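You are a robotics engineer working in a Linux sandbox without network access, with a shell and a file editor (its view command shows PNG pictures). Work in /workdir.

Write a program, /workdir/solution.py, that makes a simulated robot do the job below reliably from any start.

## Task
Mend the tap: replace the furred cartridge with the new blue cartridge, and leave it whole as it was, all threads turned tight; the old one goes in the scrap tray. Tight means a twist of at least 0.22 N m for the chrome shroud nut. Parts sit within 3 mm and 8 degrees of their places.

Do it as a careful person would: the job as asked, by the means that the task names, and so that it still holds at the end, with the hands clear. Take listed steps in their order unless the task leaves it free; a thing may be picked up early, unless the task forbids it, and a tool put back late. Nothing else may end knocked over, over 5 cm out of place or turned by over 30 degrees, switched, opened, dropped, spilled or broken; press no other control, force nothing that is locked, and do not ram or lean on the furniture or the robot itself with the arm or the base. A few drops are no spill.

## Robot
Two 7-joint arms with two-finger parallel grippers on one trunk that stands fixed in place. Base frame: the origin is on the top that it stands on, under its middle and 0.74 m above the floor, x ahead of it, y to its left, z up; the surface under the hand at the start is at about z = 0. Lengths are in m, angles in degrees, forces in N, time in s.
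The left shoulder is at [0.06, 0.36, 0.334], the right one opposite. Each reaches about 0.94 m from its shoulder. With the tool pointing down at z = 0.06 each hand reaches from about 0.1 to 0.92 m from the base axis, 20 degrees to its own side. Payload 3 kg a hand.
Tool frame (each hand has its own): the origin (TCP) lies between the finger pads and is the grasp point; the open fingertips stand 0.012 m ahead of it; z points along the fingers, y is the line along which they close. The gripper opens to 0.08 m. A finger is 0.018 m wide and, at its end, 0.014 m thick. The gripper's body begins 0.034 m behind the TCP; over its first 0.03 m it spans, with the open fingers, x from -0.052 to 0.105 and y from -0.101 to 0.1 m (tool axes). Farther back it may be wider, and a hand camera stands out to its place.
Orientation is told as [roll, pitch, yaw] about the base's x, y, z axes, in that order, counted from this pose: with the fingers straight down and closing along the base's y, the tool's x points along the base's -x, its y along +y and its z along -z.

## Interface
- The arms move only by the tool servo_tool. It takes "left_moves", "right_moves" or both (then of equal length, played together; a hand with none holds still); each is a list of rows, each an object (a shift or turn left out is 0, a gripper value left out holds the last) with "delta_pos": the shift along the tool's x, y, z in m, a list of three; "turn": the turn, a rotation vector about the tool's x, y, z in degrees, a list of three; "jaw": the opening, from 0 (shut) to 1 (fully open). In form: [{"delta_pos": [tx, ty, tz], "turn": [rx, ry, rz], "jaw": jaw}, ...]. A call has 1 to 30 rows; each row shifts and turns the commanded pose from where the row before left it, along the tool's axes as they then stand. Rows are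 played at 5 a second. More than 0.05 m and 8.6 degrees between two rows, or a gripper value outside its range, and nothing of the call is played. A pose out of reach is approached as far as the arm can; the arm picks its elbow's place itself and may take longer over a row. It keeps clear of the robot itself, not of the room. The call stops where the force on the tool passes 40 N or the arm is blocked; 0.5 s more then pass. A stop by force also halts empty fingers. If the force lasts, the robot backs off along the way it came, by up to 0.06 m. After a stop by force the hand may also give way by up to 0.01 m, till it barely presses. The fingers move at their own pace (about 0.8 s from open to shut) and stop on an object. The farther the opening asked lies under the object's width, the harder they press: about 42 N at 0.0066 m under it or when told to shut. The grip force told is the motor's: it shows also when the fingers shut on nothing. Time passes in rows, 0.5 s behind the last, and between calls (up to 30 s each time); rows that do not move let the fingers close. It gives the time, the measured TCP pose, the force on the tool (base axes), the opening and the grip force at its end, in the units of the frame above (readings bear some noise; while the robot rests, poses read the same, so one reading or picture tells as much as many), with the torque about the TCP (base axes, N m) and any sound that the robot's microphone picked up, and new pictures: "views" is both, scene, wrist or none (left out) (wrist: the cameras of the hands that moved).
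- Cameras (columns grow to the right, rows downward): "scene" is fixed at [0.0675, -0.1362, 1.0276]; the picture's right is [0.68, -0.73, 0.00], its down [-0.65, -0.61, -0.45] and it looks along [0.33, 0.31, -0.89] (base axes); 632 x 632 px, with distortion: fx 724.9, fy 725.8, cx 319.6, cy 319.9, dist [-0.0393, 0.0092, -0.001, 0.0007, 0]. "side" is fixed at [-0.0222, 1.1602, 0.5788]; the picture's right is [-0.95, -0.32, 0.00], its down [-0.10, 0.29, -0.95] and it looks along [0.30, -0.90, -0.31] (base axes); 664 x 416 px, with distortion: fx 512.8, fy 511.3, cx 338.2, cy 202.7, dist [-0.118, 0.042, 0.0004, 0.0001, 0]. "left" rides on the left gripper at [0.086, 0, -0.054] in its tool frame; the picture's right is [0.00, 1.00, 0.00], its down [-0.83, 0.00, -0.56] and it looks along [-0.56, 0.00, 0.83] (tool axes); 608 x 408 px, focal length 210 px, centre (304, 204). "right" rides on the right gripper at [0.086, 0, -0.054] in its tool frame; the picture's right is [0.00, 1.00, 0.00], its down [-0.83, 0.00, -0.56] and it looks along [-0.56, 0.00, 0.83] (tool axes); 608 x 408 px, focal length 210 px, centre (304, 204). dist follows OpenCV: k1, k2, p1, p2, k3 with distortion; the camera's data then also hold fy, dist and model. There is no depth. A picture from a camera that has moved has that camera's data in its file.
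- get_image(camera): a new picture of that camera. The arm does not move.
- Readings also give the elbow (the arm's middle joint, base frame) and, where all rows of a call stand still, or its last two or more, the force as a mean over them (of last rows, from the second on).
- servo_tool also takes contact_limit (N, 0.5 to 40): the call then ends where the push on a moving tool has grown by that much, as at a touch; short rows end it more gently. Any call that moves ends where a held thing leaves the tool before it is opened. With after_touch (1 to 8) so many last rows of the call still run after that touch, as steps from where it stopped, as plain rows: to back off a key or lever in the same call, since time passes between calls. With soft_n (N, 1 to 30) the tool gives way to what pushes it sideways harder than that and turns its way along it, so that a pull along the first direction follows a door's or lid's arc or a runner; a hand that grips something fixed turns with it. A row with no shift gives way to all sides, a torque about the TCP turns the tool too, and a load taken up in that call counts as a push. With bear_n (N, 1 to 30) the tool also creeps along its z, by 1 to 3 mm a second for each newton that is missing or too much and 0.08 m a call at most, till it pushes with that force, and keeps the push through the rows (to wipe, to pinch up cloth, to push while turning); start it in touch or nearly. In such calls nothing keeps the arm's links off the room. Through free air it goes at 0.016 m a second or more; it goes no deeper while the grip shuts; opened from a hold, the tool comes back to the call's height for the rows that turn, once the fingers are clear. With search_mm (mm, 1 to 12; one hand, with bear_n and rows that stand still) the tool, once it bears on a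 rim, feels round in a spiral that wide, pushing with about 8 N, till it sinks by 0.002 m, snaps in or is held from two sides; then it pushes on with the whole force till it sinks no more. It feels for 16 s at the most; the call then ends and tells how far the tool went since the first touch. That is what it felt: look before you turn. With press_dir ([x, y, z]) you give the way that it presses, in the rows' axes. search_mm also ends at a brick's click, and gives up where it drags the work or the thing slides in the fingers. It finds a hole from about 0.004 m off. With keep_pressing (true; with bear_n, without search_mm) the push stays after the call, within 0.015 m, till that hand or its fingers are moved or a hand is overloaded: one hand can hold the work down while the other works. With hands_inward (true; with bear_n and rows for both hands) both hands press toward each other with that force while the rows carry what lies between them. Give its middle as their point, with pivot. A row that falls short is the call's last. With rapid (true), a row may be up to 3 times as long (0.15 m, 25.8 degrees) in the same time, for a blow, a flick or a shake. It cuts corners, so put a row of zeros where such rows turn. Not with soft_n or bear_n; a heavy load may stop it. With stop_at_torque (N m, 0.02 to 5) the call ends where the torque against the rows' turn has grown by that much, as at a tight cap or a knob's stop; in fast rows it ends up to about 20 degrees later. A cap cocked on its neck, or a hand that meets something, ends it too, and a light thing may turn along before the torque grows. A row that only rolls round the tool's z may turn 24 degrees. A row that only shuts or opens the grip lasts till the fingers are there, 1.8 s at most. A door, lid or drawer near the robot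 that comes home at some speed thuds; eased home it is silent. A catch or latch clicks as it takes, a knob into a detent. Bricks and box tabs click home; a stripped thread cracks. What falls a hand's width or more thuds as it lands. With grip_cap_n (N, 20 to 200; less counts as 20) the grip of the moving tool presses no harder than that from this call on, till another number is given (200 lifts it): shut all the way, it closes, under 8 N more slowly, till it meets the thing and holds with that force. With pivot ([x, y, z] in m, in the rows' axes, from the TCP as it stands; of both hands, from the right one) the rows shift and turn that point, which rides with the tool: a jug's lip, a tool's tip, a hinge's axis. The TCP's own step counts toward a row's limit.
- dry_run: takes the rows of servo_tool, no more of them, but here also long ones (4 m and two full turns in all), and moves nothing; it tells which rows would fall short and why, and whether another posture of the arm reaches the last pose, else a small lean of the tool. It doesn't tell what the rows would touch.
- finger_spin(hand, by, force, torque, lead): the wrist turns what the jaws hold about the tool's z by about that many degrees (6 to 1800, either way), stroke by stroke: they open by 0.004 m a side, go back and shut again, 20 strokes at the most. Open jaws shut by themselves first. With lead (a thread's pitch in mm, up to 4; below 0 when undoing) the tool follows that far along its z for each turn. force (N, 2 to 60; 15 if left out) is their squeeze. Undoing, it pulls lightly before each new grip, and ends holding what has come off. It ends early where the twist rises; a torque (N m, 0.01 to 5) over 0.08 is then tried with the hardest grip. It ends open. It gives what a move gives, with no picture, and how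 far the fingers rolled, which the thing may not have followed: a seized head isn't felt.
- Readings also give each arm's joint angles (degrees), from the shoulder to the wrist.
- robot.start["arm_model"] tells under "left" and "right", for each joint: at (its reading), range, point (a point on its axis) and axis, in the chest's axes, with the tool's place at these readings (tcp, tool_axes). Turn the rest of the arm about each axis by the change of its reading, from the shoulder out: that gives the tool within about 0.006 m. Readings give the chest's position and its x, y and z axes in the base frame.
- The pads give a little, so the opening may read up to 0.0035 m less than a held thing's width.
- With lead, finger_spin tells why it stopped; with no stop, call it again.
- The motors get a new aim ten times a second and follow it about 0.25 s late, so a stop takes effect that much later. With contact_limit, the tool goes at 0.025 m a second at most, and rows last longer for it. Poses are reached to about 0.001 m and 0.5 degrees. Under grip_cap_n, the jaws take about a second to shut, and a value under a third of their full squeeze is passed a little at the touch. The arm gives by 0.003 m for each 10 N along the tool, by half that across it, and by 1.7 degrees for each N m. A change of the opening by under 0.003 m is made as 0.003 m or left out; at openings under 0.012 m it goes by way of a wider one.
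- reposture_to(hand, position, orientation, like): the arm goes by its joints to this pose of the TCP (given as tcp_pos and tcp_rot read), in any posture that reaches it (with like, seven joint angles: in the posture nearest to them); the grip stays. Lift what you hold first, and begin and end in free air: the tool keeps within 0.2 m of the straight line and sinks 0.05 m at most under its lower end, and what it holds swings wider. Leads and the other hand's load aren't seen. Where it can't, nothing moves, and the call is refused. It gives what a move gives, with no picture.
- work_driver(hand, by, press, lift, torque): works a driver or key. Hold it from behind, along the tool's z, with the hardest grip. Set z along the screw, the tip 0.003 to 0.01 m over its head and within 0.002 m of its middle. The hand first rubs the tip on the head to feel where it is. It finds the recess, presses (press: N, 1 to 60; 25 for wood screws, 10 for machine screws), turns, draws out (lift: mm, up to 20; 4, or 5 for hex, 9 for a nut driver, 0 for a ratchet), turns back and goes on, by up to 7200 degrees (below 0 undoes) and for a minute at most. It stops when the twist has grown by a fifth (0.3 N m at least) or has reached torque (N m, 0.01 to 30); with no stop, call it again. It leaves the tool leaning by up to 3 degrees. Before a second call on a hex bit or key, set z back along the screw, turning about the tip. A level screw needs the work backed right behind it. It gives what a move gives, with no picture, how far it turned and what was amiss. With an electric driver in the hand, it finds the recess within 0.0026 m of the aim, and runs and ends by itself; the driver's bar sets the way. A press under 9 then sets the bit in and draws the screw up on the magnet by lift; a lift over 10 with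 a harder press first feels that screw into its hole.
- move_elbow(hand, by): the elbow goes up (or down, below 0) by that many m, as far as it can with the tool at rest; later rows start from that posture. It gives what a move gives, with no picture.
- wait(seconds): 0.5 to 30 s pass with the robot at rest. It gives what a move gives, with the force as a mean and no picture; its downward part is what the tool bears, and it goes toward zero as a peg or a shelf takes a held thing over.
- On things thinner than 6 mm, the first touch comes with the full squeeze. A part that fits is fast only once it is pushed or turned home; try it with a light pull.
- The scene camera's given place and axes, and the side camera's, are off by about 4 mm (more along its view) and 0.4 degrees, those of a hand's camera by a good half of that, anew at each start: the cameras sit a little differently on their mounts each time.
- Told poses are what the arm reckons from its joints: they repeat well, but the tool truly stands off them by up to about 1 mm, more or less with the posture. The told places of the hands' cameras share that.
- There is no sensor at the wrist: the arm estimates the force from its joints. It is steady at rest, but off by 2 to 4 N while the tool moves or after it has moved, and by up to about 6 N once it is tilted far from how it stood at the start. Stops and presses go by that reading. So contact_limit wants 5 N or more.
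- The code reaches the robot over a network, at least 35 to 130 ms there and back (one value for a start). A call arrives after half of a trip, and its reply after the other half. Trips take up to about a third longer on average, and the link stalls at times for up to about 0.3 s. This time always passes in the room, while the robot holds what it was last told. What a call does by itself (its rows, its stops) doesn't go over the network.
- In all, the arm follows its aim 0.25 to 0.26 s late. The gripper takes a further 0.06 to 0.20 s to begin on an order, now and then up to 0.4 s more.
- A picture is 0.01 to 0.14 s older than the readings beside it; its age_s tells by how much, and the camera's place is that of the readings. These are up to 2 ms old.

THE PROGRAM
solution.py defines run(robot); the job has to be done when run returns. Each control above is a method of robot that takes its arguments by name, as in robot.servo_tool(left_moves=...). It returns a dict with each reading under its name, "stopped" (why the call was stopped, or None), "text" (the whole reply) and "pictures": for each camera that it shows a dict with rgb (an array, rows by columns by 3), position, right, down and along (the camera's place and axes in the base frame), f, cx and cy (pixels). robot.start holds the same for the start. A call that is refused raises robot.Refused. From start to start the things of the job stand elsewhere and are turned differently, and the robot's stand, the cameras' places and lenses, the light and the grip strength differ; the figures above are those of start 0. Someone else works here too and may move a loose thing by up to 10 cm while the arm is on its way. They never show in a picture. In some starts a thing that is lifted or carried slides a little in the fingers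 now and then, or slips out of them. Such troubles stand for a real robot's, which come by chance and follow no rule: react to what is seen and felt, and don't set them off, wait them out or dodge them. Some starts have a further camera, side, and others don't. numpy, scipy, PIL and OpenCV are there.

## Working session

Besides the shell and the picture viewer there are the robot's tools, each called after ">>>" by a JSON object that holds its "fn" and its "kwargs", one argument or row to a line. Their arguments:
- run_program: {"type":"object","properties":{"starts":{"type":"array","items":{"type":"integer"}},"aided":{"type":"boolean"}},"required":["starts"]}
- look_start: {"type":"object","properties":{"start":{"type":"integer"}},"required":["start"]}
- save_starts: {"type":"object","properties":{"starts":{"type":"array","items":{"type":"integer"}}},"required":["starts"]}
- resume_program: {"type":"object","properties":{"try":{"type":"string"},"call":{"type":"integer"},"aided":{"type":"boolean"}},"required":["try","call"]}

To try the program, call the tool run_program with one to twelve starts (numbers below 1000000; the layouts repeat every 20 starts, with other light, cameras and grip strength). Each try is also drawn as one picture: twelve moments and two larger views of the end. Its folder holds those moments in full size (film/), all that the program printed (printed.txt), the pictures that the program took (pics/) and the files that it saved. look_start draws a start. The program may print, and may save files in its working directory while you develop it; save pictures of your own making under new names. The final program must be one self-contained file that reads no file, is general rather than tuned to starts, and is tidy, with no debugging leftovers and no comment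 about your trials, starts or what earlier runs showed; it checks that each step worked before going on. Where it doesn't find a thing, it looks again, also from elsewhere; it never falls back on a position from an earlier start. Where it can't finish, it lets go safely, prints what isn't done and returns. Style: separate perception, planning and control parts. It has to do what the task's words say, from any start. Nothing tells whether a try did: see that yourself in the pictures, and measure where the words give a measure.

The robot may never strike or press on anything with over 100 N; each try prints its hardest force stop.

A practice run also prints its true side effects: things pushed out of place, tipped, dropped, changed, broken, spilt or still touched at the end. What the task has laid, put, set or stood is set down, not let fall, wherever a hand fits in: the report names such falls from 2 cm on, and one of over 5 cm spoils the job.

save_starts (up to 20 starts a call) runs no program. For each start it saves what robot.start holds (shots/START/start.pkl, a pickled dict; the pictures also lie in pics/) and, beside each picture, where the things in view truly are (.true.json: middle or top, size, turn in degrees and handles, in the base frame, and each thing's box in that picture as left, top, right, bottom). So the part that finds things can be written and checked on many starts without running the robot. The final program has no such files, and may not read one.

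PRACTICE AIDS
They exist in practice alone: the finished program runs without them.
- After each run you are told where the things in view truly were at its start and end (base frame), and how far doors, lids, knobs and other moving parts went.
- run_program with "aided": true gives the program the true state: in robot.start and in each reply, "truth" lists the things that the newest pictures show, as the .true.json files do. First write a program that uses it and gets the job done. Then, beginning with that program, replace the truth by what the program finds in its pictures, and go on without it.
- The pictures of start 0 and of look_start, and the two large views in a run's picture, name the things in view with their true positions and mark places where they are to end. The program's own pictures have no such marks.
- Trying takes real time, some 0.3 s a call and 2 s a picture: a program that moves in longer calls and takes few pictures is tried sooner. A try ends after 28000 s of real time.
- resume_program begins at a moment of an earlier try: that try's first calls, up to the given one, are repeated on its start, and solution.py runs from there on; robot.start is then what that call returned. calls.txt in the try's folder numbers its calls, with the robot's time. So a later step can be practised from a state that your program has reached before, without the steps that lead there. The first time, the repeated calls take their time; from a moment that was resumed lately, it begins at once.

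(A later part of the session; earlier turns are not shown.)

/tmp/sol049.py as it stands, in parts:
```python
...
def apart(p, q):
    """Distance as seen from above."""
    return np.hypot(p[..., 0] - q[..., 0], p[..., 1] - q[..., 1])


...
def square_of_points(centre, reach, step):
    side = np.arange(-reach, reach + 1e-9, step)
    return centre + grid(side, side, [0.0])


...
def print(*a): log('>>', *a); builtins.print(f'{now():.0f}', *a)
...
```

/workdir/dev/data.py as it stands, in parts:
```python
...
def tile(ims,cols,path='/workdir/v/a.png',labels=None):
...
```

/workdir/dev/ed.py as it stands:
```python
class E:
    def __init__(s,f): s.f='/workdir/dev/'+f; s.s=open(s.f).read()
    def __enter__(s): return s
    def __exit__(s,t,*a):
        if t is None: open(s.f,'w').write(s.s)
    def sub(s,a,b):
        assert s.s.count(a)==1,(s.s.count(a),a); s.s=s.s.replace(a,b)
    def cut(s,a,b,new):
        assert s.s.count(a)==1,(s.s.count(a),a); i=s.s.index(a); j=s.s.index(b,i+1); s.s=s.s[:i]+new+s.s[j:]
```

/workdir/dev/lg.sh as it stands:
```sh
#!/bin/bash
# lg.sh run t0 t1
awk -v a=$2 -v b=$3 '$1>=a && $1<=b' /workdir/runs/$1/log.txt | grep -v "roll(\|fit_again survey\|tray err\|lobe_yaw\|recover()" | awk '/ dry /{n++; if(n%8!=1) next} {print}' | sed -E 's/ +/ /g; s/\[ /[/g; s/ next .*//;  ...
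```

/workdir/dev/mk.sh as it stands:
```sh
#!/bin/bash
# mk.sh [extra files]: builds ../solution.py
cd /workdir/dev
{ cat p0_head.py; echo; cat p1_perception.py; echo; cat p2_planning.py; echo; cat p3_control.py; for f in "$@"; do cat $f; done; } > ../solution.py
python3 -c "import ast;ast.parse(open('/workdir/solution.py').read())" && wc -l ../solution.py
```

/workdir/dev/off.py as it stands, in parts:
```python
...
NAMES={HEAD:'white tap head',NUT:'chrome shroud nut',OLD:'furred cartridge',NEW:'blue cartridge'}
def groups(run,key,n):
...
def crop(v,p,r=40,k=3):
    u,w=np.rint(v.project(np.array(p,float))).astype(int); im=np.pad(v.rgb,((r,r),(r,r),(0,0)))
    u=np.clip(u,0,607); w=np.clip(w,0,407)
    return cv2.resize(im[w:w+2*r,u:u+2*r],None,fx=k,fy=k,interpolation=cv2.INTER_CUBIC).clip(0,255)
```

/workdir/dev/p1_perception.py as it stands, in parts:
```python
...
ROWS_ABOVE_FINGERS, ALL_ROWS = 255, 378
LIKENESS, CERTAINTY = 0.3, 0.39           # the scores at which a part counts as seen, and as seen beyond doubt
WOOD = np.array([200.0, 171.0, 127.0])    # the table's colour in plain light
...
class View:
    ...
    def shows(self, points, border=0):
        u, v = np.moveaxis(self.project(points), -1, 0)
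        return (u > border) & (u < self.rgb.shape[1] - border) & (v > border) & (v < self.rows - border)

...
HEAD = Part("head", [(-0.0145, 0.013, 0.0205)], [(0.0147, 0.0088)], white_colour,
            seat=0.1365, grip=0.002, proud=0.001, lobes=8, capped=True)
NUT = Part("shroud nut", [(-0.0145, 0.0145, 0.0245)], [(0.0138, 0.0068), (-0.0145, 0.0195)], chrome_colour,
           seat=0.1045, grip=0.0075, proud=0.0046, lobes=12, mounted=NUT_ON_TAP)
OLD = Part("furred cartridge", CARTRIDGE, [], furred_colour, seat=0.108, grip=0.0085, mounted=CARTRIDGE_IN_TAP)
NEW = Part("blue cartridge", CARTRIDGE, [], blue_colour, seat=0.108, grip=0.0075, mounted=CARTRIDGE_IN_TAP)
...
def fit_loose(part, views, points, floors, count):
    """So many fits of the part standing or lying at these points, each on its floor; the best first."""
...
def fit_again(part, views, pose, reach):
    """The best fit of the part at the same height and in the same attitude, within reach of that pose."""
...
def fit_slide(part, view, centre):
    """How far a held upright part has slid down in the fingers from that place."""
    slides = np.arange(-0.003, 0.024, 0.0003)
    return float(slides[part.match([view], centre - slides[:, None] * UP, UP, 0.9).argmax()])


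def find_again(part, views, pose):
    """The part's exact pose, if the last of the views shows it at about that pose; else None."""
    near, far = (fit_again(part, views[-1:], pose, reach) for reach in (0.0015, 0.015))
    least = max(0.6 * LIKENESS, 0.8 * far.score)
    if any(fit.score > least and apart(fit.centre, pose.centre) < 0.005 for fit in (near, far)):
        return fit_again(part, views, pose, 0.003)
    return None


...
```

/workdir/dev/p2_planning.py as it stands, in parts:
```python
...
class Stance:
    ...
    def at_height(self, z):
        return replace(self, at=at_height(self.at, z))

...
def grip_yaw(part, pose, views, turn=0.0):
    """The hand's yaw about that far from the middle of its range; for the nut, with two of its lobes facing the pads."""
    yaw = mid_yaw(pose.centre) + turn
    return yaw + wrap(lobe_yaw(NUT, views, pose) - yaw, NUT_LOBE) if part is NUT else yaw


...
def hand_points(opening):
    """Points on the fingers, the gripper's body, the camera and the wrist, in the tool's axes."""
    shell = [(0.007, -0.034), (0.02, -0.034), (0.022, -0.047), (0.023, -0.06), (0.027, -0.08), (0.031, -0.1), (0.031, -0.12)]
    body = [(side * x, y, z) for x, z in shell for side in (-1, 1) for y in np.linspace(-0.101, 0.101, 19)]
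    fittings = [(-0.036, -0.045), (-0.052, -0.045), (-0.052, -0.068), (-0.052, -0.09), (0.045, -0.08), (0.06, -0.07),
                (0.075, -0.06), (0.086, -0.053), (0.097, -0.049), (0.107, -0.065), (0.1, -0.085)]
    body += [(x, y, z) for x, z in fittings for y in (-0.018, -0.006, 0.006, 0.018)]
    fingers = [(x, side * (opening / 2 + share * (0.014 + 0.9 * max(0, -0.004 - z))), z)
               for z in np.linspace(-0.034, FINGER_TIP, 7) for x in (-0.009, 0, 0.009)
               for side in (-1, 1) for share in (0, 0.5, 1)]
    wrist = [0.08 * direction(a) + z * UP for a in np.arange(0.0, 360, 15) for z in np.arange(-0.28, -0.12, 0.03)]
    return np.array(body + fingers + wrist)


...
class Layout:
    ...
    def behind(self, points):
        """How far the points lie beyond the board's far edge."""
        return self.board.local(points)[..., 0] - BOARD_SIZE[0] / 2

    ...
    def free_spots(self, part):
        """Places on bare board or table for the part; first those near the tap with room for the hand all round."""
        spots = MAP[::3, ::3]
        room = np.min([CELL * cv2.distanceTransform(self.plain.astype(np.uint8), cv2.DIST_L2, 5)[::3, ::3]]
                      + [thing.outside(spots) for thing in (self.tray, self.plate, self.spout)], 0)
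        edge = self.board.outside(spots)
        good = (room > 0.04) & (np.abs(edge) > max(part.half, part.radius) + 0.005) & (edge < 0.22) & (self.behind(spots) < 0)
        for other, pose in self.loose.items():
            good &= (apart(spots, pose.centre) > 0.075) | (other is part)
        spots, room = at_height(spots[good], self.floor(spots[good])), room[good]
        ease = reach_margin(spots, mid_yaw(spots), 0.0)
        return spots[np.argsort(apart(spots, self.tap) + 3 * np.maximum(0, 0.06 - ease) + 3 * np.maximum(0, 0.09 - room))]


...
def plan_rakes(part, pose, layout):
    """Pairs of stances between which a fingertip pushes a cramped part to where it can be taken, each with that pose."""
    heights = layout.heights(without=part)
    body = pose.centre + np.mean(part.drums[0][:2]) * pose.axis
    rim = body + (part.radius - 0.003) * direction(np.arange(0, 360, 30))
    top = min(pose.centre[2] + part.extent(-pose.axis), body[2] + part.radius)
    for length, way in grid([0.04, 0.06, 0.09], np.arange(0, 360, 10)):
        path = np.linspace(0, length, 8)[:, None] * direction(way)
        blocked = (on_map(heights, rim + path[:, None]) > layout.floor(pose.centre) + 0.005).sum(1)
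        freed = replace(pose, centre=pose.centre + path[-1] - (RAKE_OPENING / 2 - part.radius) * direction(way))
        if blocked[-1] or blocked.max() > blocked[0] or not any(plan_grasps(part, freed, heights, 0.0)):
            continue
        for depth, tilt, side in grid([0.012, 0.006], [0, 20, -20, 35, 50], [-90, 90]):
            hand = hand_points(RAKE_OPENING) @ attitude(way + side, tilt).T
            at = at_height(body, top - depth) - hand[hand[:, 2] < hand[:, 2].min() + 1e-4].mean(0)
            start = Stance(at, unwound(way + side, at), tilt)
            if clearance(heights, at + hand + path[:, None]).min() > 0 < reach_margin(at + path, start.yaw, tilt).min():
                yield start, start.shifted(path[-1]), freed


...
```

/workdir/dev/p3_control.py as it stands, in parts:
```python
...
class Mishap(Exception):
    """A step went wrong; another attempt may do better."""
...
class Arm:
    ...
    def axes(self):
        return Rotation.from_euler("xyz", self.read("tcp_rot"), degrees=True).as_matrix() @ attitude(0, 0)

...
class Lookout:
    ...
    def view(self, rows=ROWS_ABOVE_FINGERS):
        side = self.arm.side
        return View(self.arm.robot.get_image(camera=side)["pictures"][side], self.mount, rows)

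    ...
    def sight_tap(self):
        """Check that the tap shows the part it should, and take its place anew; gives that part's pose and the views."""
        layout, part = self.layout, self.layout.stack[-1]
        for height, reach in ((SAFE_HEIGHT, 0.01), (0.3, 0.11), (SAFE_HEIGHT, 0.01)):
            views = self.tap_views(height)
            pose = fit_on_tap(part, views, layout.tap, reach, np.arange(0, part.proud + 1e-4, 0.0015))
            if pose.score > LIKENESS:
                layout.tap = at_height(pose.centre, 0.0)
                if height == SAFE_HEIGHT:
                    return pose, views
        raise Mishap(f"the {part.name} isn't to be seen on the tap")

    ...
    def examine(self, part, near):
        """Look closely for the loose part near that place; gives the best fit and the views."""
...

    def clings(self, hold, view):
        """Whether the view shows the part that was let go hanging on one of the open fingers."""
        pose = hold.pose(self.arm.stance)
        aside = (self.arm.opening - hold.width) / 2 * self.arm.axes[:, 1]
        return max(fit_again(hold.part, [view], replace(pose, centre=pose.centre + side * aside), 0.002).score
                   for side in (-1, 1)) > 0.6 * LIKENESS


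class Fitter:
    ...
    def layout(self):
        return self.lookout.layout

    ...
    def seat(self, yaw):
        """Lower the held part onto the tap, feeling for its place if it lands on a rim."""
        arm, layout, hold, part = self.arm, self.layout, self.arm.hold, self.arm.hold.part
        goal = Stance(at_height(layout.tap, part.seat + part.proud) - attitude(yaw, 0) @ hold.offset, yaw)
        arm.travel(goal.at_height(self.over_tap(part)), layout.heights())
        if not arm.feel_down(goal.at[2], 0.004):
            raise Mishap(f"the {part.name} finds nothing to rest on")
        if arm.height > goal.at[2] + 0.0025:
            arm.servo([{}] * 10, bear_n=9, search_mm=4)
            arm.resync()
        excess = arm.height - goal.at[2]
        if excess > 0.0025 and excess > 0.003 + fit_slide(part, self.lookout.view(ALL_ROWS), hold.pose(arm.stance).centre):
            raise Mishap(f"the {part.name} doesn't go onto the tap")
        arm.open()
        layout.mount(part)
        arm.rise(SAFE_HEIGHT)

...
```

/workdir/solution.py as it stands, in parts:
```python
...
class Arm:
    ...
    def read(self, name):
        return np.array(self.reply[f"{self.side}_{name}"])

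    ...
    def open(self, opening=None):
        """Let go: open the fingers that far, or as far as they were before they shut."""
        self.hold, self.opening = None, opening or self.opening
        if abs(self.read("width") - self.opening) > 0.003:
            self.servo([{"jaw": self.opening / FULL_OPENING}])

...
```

```bash
cd /workdir/dev; ./lg.sh 051_start74 721 1500 150 | grep -v "examine \(head\|OLD\|NEW\)\|clings\|fit_again\|reposture\|feel_down\|shut_on" | cut -c1-110 | head -70
```

```text
 723.7 put_on(NUT)
 733.6 fit_on_tap examine_tap NUT at [381.5 126.3 116.5] lean 0 score 0.08 err [19.5 -33.7 57.5] tilt 90 
 733.6 fit_perched examine_tap NUT at [380.8 131.8 124.5] lean 99 score 0.18 err [18.8 -28.2 65.5] tilt 90 [5.
 750.5 fit_loose locate NUT at [360.6 161.1 58.5] lean 90 score 0.34 err [-1.4 1.1 -0.5] tilt 90
 763.1 fit_loose examine NUT at [362.1 160.7 58.5] lean 90 score 0.42 err [0.1 0.7 -0.5] tilt 90
 763.1 fit_askew examine NUT at [361.7 161.2 59.1] lean 87 score 0.47 err [-0.3 1.2 0.1] tilt 90 
 763.1 rearrange(NUT,.,.)
 763.1 take_loose(NUT,.,.,<[362.4 166.2 58.5] y87 t38>)
 776.9 set_down(<[188.8 123.4 28.9] y72 t-25>)
 795.9 fit_loose examine NUT at [180.1 117. 14.5] lean 180 score 0.36 err [0.1 1. -0.5] tilt 180
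 795.9 fit_askew examine NUT at [179.3 116.6 16. ] lean 175 score 0.42 err [-0.7 0.6 1. ] tilt 180 
 810.9 fit_loose locate NUT at [179.9 116.7 14.5] lean 180 score 0.35 err [-0.1 0.7 -0.5] tilt 180
 822.9 fit_loose examine NUT at [179.9 117.2 14.5] lean 180 score 0.35 err [-0.1 1.2 -0.5] tilt 180
 832.4 fit_loose examine NUT at [257.7 40.8 36.5] lean 90 score 0.20 err [77.7 -75.2 21.5] tilt 180
 837.7 dry <[193. 194.1 200. ] y-3 t0><[193. 194. 200.] y87 t0> row 2, 3, 4 (row 2: the arm would meet the oth
 837.7 dry <[193. 194.1 200. ] y-3 t0><[173. 154. 200.] y87 t0> row 2, 3, 4 (row 2: the arm would meet the oth
 837.7 dry <[193. 194.1 200. ] y-3 t0><[193. 194. 200.] y117 t0> row 2, 3, 4, 5 (row 2: the arm would meet the
 848.4 fit_loose locate NUT at [178.8 114.5 14.5] lean 180 score 0.31 err [-1.2 -1.5 -0.5] tilt 180
 848.4 note [232.6 233.8 207.1] ['right hand out of reach, approached as far as the arm can: row 1 (row 1: the
 863.7 fit_loose examine NUT at [180.3 117.4 14.5] lean 180 score 0.35 err [0.3 1.4 -0.5] tilt 180
 878.0 fit_loose locate NUT at [179.2 117.3 14.5] lean 180 score 0.30 err [-0.8 1.3 -0.5] tilt 180
 895.0 fit_loose examine NUT at [180. 117.2 14.5] lean 180 score 0.35 err [0. 1.2 -0.5] tilt 180
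 904.4 fit_loose examine NUT at [263. 37.2 36.5] lean 90 score 0.13 err [83. -78.8 21.5] tilt 180
 919.5 fit_loose locate NUT at [503.4 147. 24.5] lean 90 score 0.13 err [323.4 31. 9.5] tilt 180
 936.2 fit_loose locate NUT at [527.1 14.3 24.5] lean 90 score 0.17 err [347.1 -101.7 9.5] tilt 180
 950.3 dry <[292.7 384.3 199.2] y211 t-0><[273. 384. 200.] y91 t0> row 3, 4 (row 3: the arm would meet the oth
 959.0 fit_loose locate NUT at [240. 361.7 36.5] lean 90 score 0.13 err [60. 245.7 21.5] tilt 180
 980.2 fit_loose locate NUT at [393.6 309.8 30.5] lean 0 score 0.12 err [213.6 193.8 15.5] tilt 180
 994.1 fit_on_tap examine_tap NUT at [384.5 120.6 106.5] lean 0 score 0.08 err [204.5 4.6 91.5] tilt 180 
 994.1 fit_perched examine_tap NUT at [362.1 132.5 144.6] lean 44 score 0.16 err [182.1 16.5 129.6] tilt 180 [
 994.1 rearrange(NUT,.,.)
 994.1 take_loose(NUT,.,.,<[180.1 117. 28.9] y77 t-30>)
1012.1 set_down(<[174.5 106.1 31.1] y167 t45>)
1039.8 fit_loose examine NUT at [182.1 133.3 24.5] lean 90 score 0.36 err [-0.9 1.3 -0.5] tilt 90
1053.5 fit_loose locate NUT at [182.6 133. 24.5] lean 90 score 0.37 err [-0.4 1. -0.5] tilt 90
1065.8 fit_loose examine NUT at [182.8 133.6 24.5] lean 90 score 0.26 err [-0.2 1.6 -0.5] tilt 90
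1075.2 fit_loose examine NUT at [253. 40.5 36.5] lean 90 score 0.17 err [70. -91.5 11.5] tilt 90
1086.0 dry <[193. 194.1 200. ] y87 t-0><[253. 214. 200.] y-33 t0> row 2, 3, 4, 5 (row 2: the arm would meet th
1086.0 dry <[193. 194.1 200. ] y87 t-0><[173. 154. 200.] y-3 t0> row 2, 3, 4 (row 2: the arm would meet the ot
1086.0 dry <[193. 194.1 200. ] y87 t-0><[133. 154. 200.] y-3 t0> row 2, 3, 4 (row 2: the arm would meet the ot
1086.0 dry <[193. 194.1 200. ] y87 t-0><[113. 154. 200.] y-3 t0> row 2, 3, 4 (row 2: the arm would meet the ot
1086.0 fit_loose locate NUT at [182. 131.2 24.5] lean 90 score 0.36 err [-1. -0.8 -0.5] tilt 90
1098.6 fit_loose examine NUT at [182.5 132.1 24.5] lean 90 score 0.26 err [-0.5 0.1 -0.5] tilt 90
1110.1 fit_loose examine NUT at [229.9 292.1 36.5] lean 90 score 0.16 err [46.9 160.1 11.5] tilt 90
1131.4 fit_loose locate NUT at [223.4 49.2 36.5] lean 90 score 0.17 err [40.4 -82.8 11.5] tilt 90
1148.4 fit_loose locate NUT at [341.3 336.5 36.5] lean 90 score 0.12 err [158.3 204.5 11.5] tilt 90
1170.4 fit_loose locate NUT at [523.9 13.6 24.5] lean 90 score 0.17 err [340.9 -118.4 -0.5] tilt 90
1183.5 dry <[273. 364. 200.2] y91 t-0><[273. 384. 200.] y211 t0> row 2, 3, 4, 5 (row 2: the arm would meet the
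1188.8 fit_loose locate NUT at [259.8 396.4 24.5] lean 90 score 0.11 err [76.8 264.4 -0.5] tilt 90
1188.8 note [292.6 383.4 322.6] ['right hand out of reach, approached as far as the arm can: row 4 (row 4: the
1209.2 fit_loose locate NUT at [390.3 312.4 40.5] lean 90 score 0.10 err [207.3 180.4 15.5] tilt 90
1223.2 fit_on_tap examine_tap NUT at [384.6 119.9 104.5] lean 0 score 0.15 err [201.6 -12.1 79.5] tilt 90 
1223.2 fit_perched examine_tap NUT at [365.7 132.3 143.5] lean 52 score 0.18 err [182.7 0.3 118.5] tilt 90 [4.
1223.2 rearrange(NUT,.,.)
1223.2 take_loose(NUT,.,.,<[187.5 132.2 24.5] y-11 t23>)
1243.1 set_down(<[187.8 105.7 29.6] y94 t-37>)
1267.7 fit_loose examine NUT at [186.2 94.3 14.5] lean 0 score 0.51 err [0.2 1.3 -0.5] tilt 0
1279.5 fit_on_tap sight_tap NEW at [384.5 120.4 108. ] lean 0 score 0.51 err [0.5 0.4 0. ] tilt 0 
1288.1 fit_loose examine NUT at [186.4 94.1 14.5] lean 0 score 0.51 err [0.4 1.1 -0.5] tilt 0
1288.1 take_loose(NUT,.,.,<[186.4 94.1 22. ] y-2 t0>)
1299.2 seat(100.9367)
1321.2 touch_top() -> 0.0047 <[384.3 120.5 135.7] y101 t-0> w 20.3 F [-1.3 1.7 1.2]
1321.2 tighten()
1331.3 fit_on_tap sight_tap NUT at [386.2 120.2 109. ] lean 0 score 0.38 err [1.2 0.2 0. ] tilt 0 
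1402.2 note [385.5 119.9 114.6] ['stopped in row 21 (right hand): the torque grew by the amount asked; the com
1452.0 wring(-0.2800) -> False <[385.2 120.4 114.2] y-44 t-0> w 48.0 F [-2.2 1.7 1. ]
1458.7 note [385.7 120.5 114.1] ['stopped in row 25 (right hand): the torque grew by the amount asked; the com
1466.7 wring(-0.0500) -> True <[385.7 120.5 114.1] y55 t0> w 48.0 F [-1.3 2.6 2.5]
1472.4 note [385.4 120.4 114.9] ['stopped in row 2 (right hand): the torque grew by the amount asked; the comm
1475.6 wring(-0.0700) -> True <[385.3 120.4 114.9] y199 t0> w 48.0 F [1.1 2.9 0.9]
```

```bash
cd /workdir/dev; ./py - <<'E'
from ed import *
with E('p3_control.py') as e:
    e.sub('''    def clings(self, hold, view):
        """Whether the view shows the part that was let go hanging on one of the open fingers."""
        pose = hold.pose(self.arm.stance)
        aside = (self.arm.opening - hold.width) / 2 * self.arm.axes[:, 1]
        return max(fit_again(hold.part, [view], replace(pose, centre=pose.centre + side * aside), 0.002).score
                   for side in (-1, 1)) > 0.6 * LIKENESS
''','''    def clings(self, hold, view):
        """Whether the view shows the part that was let go on one of the open fingers rather than below them."""
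        part, pose = hold.part, hold.pose(self.arm.stance)
        aside = (self.arm.opening - hold.width) / 2 * self.arm.axes[:, 1]
        hanging = max(fit_again(part, [view], replace(pose, centre=pose.centre + side * aside), 0.002).score
                      for side in (-1, 1))
        return hanging > max(0.6 * LIKENESS, fit_again(part, [view], self.layout.loose[part], 0.015).score)
''')
E
cat > w9.py <<'E'
from off import *
import pickle
from multiprocessing import Pool
# false fits: best fit of each part over the search views, away from where it truly is
def work(run):
    out=[]
    G=groups(run,'examine(',2)
    for V,T,t,tag in G[::2]:
        c=V[0].place+V[0].axes[2]*0; 
        # the point both views look at
        S=np.array([v.place for v in V]); 
        known=[np.array(x['centre']) for k,x in T.items() if k in NAMES.values()]
        pts=square_of_points(at_height(S.mean(0),0),0.09,0.006)
        pts=pts[np.all([v.shows(at_height(pts,0.025),30) for v in V],0)]
        pts=pts[np.all([apart(pts,k)>0.04 for k in known]+[np.ones(len(pts),bool)],0)]
        if len(pts)<5: continue
        for part in (HEAD,NUT,OLD,NEW):
            p=fit_loose(part,V,np.r_[pts,pts],np.r_[np.zeros(len(pts)),np.full(len(pts),0.012)],2)[0]
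            out.append((run,t,part.name,p.score,p.centre,crop(V[0],p.centre,45,2).astype(np.uint8)))
    return out
with Pool(2) as P: R=sum(P.map(work,['051_start69','051_start70','051_start74','051_start75','050_start72','050_start73']),[])
ims=[];lab=[]
for part in (HEAD,NUT,OLD,NEW):
    X=sorted([r for r in R if r[2]==part.name],key=lambda r:-r[3]); print(part.name,len(X),[round(r[3],2) for r in X[:10]])
    ims+=[r[5] for r in X[:8]]; lab+=[f'{r[2][:6]} {r[3]:.2f}' for r in X[:8]]
tile(ims,8,labels=lab)
E
time ./py w9.py
```

```text
head 145 [0.25, 0.23, 0.23, 0.23, 0.21, 0.2, 0.2, 0.2, 0.2, 0.2]
shroud nut 145 [0.4, 0.37, 0.36, 0.34, 0.27, 0.26, 0.25, 0.25, 0.25, 0.24]
furred cartridge 145 [0.25, 0.25, 0.25, 0.24, 0.23, 0.23, 0.22, 0.22, 0.22, 0.22]
blue cartridge 145 [0.53, 0.51, 0.23, 0.2, 0.2, 0.19, 0.19, 0.18, 0.18, 0.17]
real	3m25.839s
user	5m34.069s
sys	0m2.973s
```

View /workdir/v/a.png

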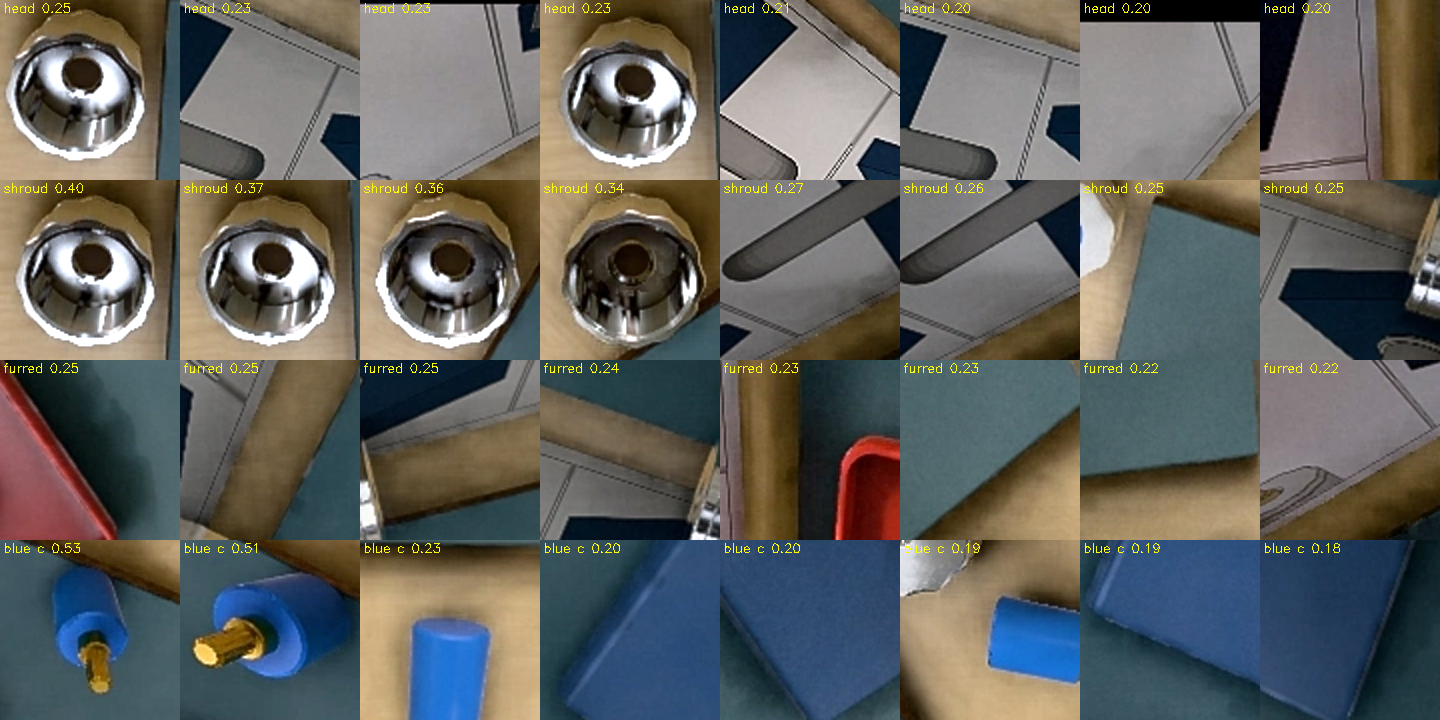

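```bash
cd /workdir/dev; sed -i 's/LIKENESS, CERTAINTY = 0.3, 0.39  /LIKENESS, CERTAINTY = 0.3, 0.34  /' p1_perception.py; grep -n "LIKENESS, CERT" p1_perception.py; F='examine \(head\|OLD\|NEW\)\|clings\|reposture\|feel_down\|shut_on'; ./lg.sh 051_start69 595 622 130 | grep -v "$F" | tail -5; ./lg.sh 051_start74 585 660 130 | grep -v "$F"; ./lg.sh 051_start75 815 840 220 | grep -v "$F"
```

```text
6:LIKENESS, CERTAINTY = 0.3, 0.34           # the scores at which a part counts as seen, and as seen beyond doubt
 612.0 rearrange(NUT,.,.)
 612.0 take_loose(NUT,.,.,<[189.1 -37.6 25. ] y36 t-23>)
 618.6 fit_again take_loose NUT at [196.8 -35.2 24.5] lean 90 score 0.17 err [0.8 0.8 -0.5] tilt 90 
 618.6 fit_again take_loose NUT at [196.8 -35.2 24.5] lean 90 score 0.17 err [0.8 0.8 -0.5] tilt 90 
 618.6 >> Trying again: the NUT isn't where it was.
 587.2 touch_top() -> 0.0005 <[385.7 121. 126.5] y101 t-0> w 20.3 F [-0.3 0.2 2.1]
 587.2 put_on(NUT)
 597.9 fit_on_tap sight_tap NEW at [385.4 120.7 108. ] lean 0 score 0.51 err [0.4 0.7 0. ] tilt 0 
 606.6 fit_loose examine NUT at [188.7 130.4 14.5] lean 0 score 0.49 err [-0.3 0.4 -0.5] tilt 0
 606.6 take_loose(NUT,.,.,<[188.7 130.4 22. ] y18 t0>)
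 616.1 fit_again take_loose NUT at [186.6 133.5 14.5] lean 0 score -0.28 err [5.6 -74.5 -0.5] tilt 0 
 616.1 fit_again take_loose NUT at [173.4 142.1 14.5] lean 0 score -0.28 err [-7.6 -65.9 -0.5] tilt 0 
 616.1 >> Trying again: the NUT isn't where it was.
 619.4 put_on(NUT)
 629.5 fit_on_tap sight_tap NEW at [385.1 120.8 108. ] lean 0 score 0.51 err [0.1 0.8 0. ] tilt 0 
 638.2 fit_loose examine NUT at [219.5 101.3 36.5] lean 90 score 0.11 err [39.5 -114.7 21.5] tilt 0
 638.2 fit_askew examine NUT at [220.3 93.8 48.1] lean 83 score 0.17 err [40.3 -122.2 33.1] tilt 0 
 653.8 fit_loose locate NUT at [179.9 217.4 14.5] lean 0 score 0.48 err [-0.1 1.4 -0.5] tilt 0
 823.2 fit_loose locate NUT at [523.6 325.8 24.5] lean 90 score 0.15 err [417.6 376.8 -0.5] tilt 90
 823.2 note [384.6 353.3 306.9] ['right hand out of reach, approached as far as the arm can: row 4 (row 4: the arm is stretched; short by 0.036 m and 0.0 degrees)']
 831.0 dry <[384.5 353.3 307.2] y250 t-0><[276. 394.5 200. ] y265 t0> row 2, 3 (row 2: the arm would meet the other arm; short by 0.028 m and 3.0 degrees; no clear posture
 831.0 note [280.6 354.8 205.4] ['right hand out of reach, approached as far as the arm can: row 8 (row 8: the arm would meet the other arm; short by 0.007 m and 1.']
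 834.7 >> Trying again: the hand was stopped on its way.
 834.7 put_on(NUT)
```

```bash
cd /workdir/dev; sed -i 's/least = max(0.6 \* LIKENESS, 0.8 \* far.score)/least = max(LIKENESS \/ 2, 0.8 * far.score)/' p1_perception.py; ./mk.sh; awk 'length>120{print FILENAME":"FNR": "length}' p[0-3]_*.py; python3 -m pyflakes ../solution.py 2>&1 | head; python3 - <<'E'
import ast,re,collections
src=open('/workdir/solution.py').read(); t=ast.parse(src)
names=set()
for n in ast.walk(t):
    if isinstance(n,(ast.FunctionDef,ast.ClassDef)): names.add(n.name)
    elif isinstance(n,ast.Name) and isinstance(n.ctx,ast.Store): names.add(n.id)
    elif isinstance(n,ast.Attribute) and isinstance(n.ctx,ast.Store): names.add(n.attr)
    elif isinstance(n,ast.alias): names.add(n.asname or n.name)
print([n for n in names if len(re.findall(r'\b'+re.escape(n)+r'\b',src))<2])
# unused locals
for f in ast.walk(t):
    if isinstance(f,ast.FunctionDef):
        st={n.id for n in ast.walk(f) if isinstance(n,ast.Name) and isinstance(n.ctx,ast.Store)}|{a.arg for a in f.args.args}
        ld={n.id for n in ast.walk(f) if isinstance(n,ast.Name) and isinstance(n.ctx,ast.Load)}
        u=st-ld-{'_','self','cls'}
        if u: print(f.name,u)
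E
```

```text
1603 ../solution.py
p2_planning.py:119: 121
p2_planning.py:149: 125
p2_planning.py:262: 126
p2_planning.py:267: 122
p2_planning.py:411: 121
p3_control.py:255: 121
p3_control.py:510: 123
python3.13: No module named pyflakes
[]
furred_colour {'v', 'h'}
cap_colour {'v'}
white_colour {'h'}
chrome_colour {'h'}
any_colour {'v', 's'}
```

```bash
cd /workdir/dev; ./py - <<'E'
from ed import *
with E('p2_planning.py') as e:
    e.sub('''"""The hand's yaw about that far from the middle of its range; for the nut, with two of its lobes facing the pads."""''','''"""The hand's yaw about that far from the middle of its range; on the nut, two lobes then face the pads."""''')
    e.sub('''    shell = [(0.007, -0.034), (0.02, -0.034), (0.022, -0.047), (0.023, -0.06), (0.027, -0.08), (0.031, -0.1), (0.031, -0.12)]
''','''    shell = [(0.007, -0.034), (0.02, -0.034), (0.022, -0.047), (0.023, -0.06), (0.027, -0.08), (0.031, -0.1),
             (0.031, -0.12)]
''')
    e.sub('''        good = (room > 0.04) & (np.abs(edge) > max(part.half, part.radius) + 0.005) & (edge < 0.22) & (self.behind(spots) < 0)
''','''        good = (room > 0.04) & (np.abs(edge) > max(part.half, part.radius) + 0.005)
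        good &= (edge < 0.22) & (self.behind(spots) < 0)
''')
    e.sub('''        return spots[np.argsort(apart(spots, self.tap) + 3 * np.maximum(0, 0.06 - ease) + 3 * np.maximum(0, 0.09 - room))]
''','''        cost = apart(spots, self.tap) + 3 * np.maximum(0, 0.06 - ease) + 3 * np.maximum(0, 0.09 - room)
        return spots[np.argsort(cost)]
''')
    e.sub('''"""Pairs of stances between which a fingertip pushes a cramped part to where it can be taken, each with that pose."""''','''"""Pairs of stances between which a fingertip pushes a cramped part free, each with the part's new pose."""''')
with E('p3_control.py') as e:
    e.sub('''"""Check that the tap shows the part it should, and take its place anew; gives that part's pose and the views."""''','''"""Check that the tap shows the part it should and take its place anew; gives the part's pose and the views."""''')
    e.sub('''        if excess > 0.0025 and excess > 0.003 + fit_slide(part, self.lookout.view(ALL_ROWS), hold.pose(arm.stance).centre):
            raise Mishap(f"the {part.name} doesn't go onto the tap")
''','''        if excess > 0.0025:
            slide = fit_slide(part, self.lookout.view(ALL_ROWS), hold.pose(arm.stance).centre)
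            if excess > slide + 0.003:
                raise Mishap(f"the {part.name} doesn't go onto the tap")
''')
E
awk 'length>120{print FILENAME":"FNR": "length}' p[0-3]_*.py; ./mk.sh wrap.py; cp p[0-3]_*.py keep/
```

```text
1699 ../solution.py
```

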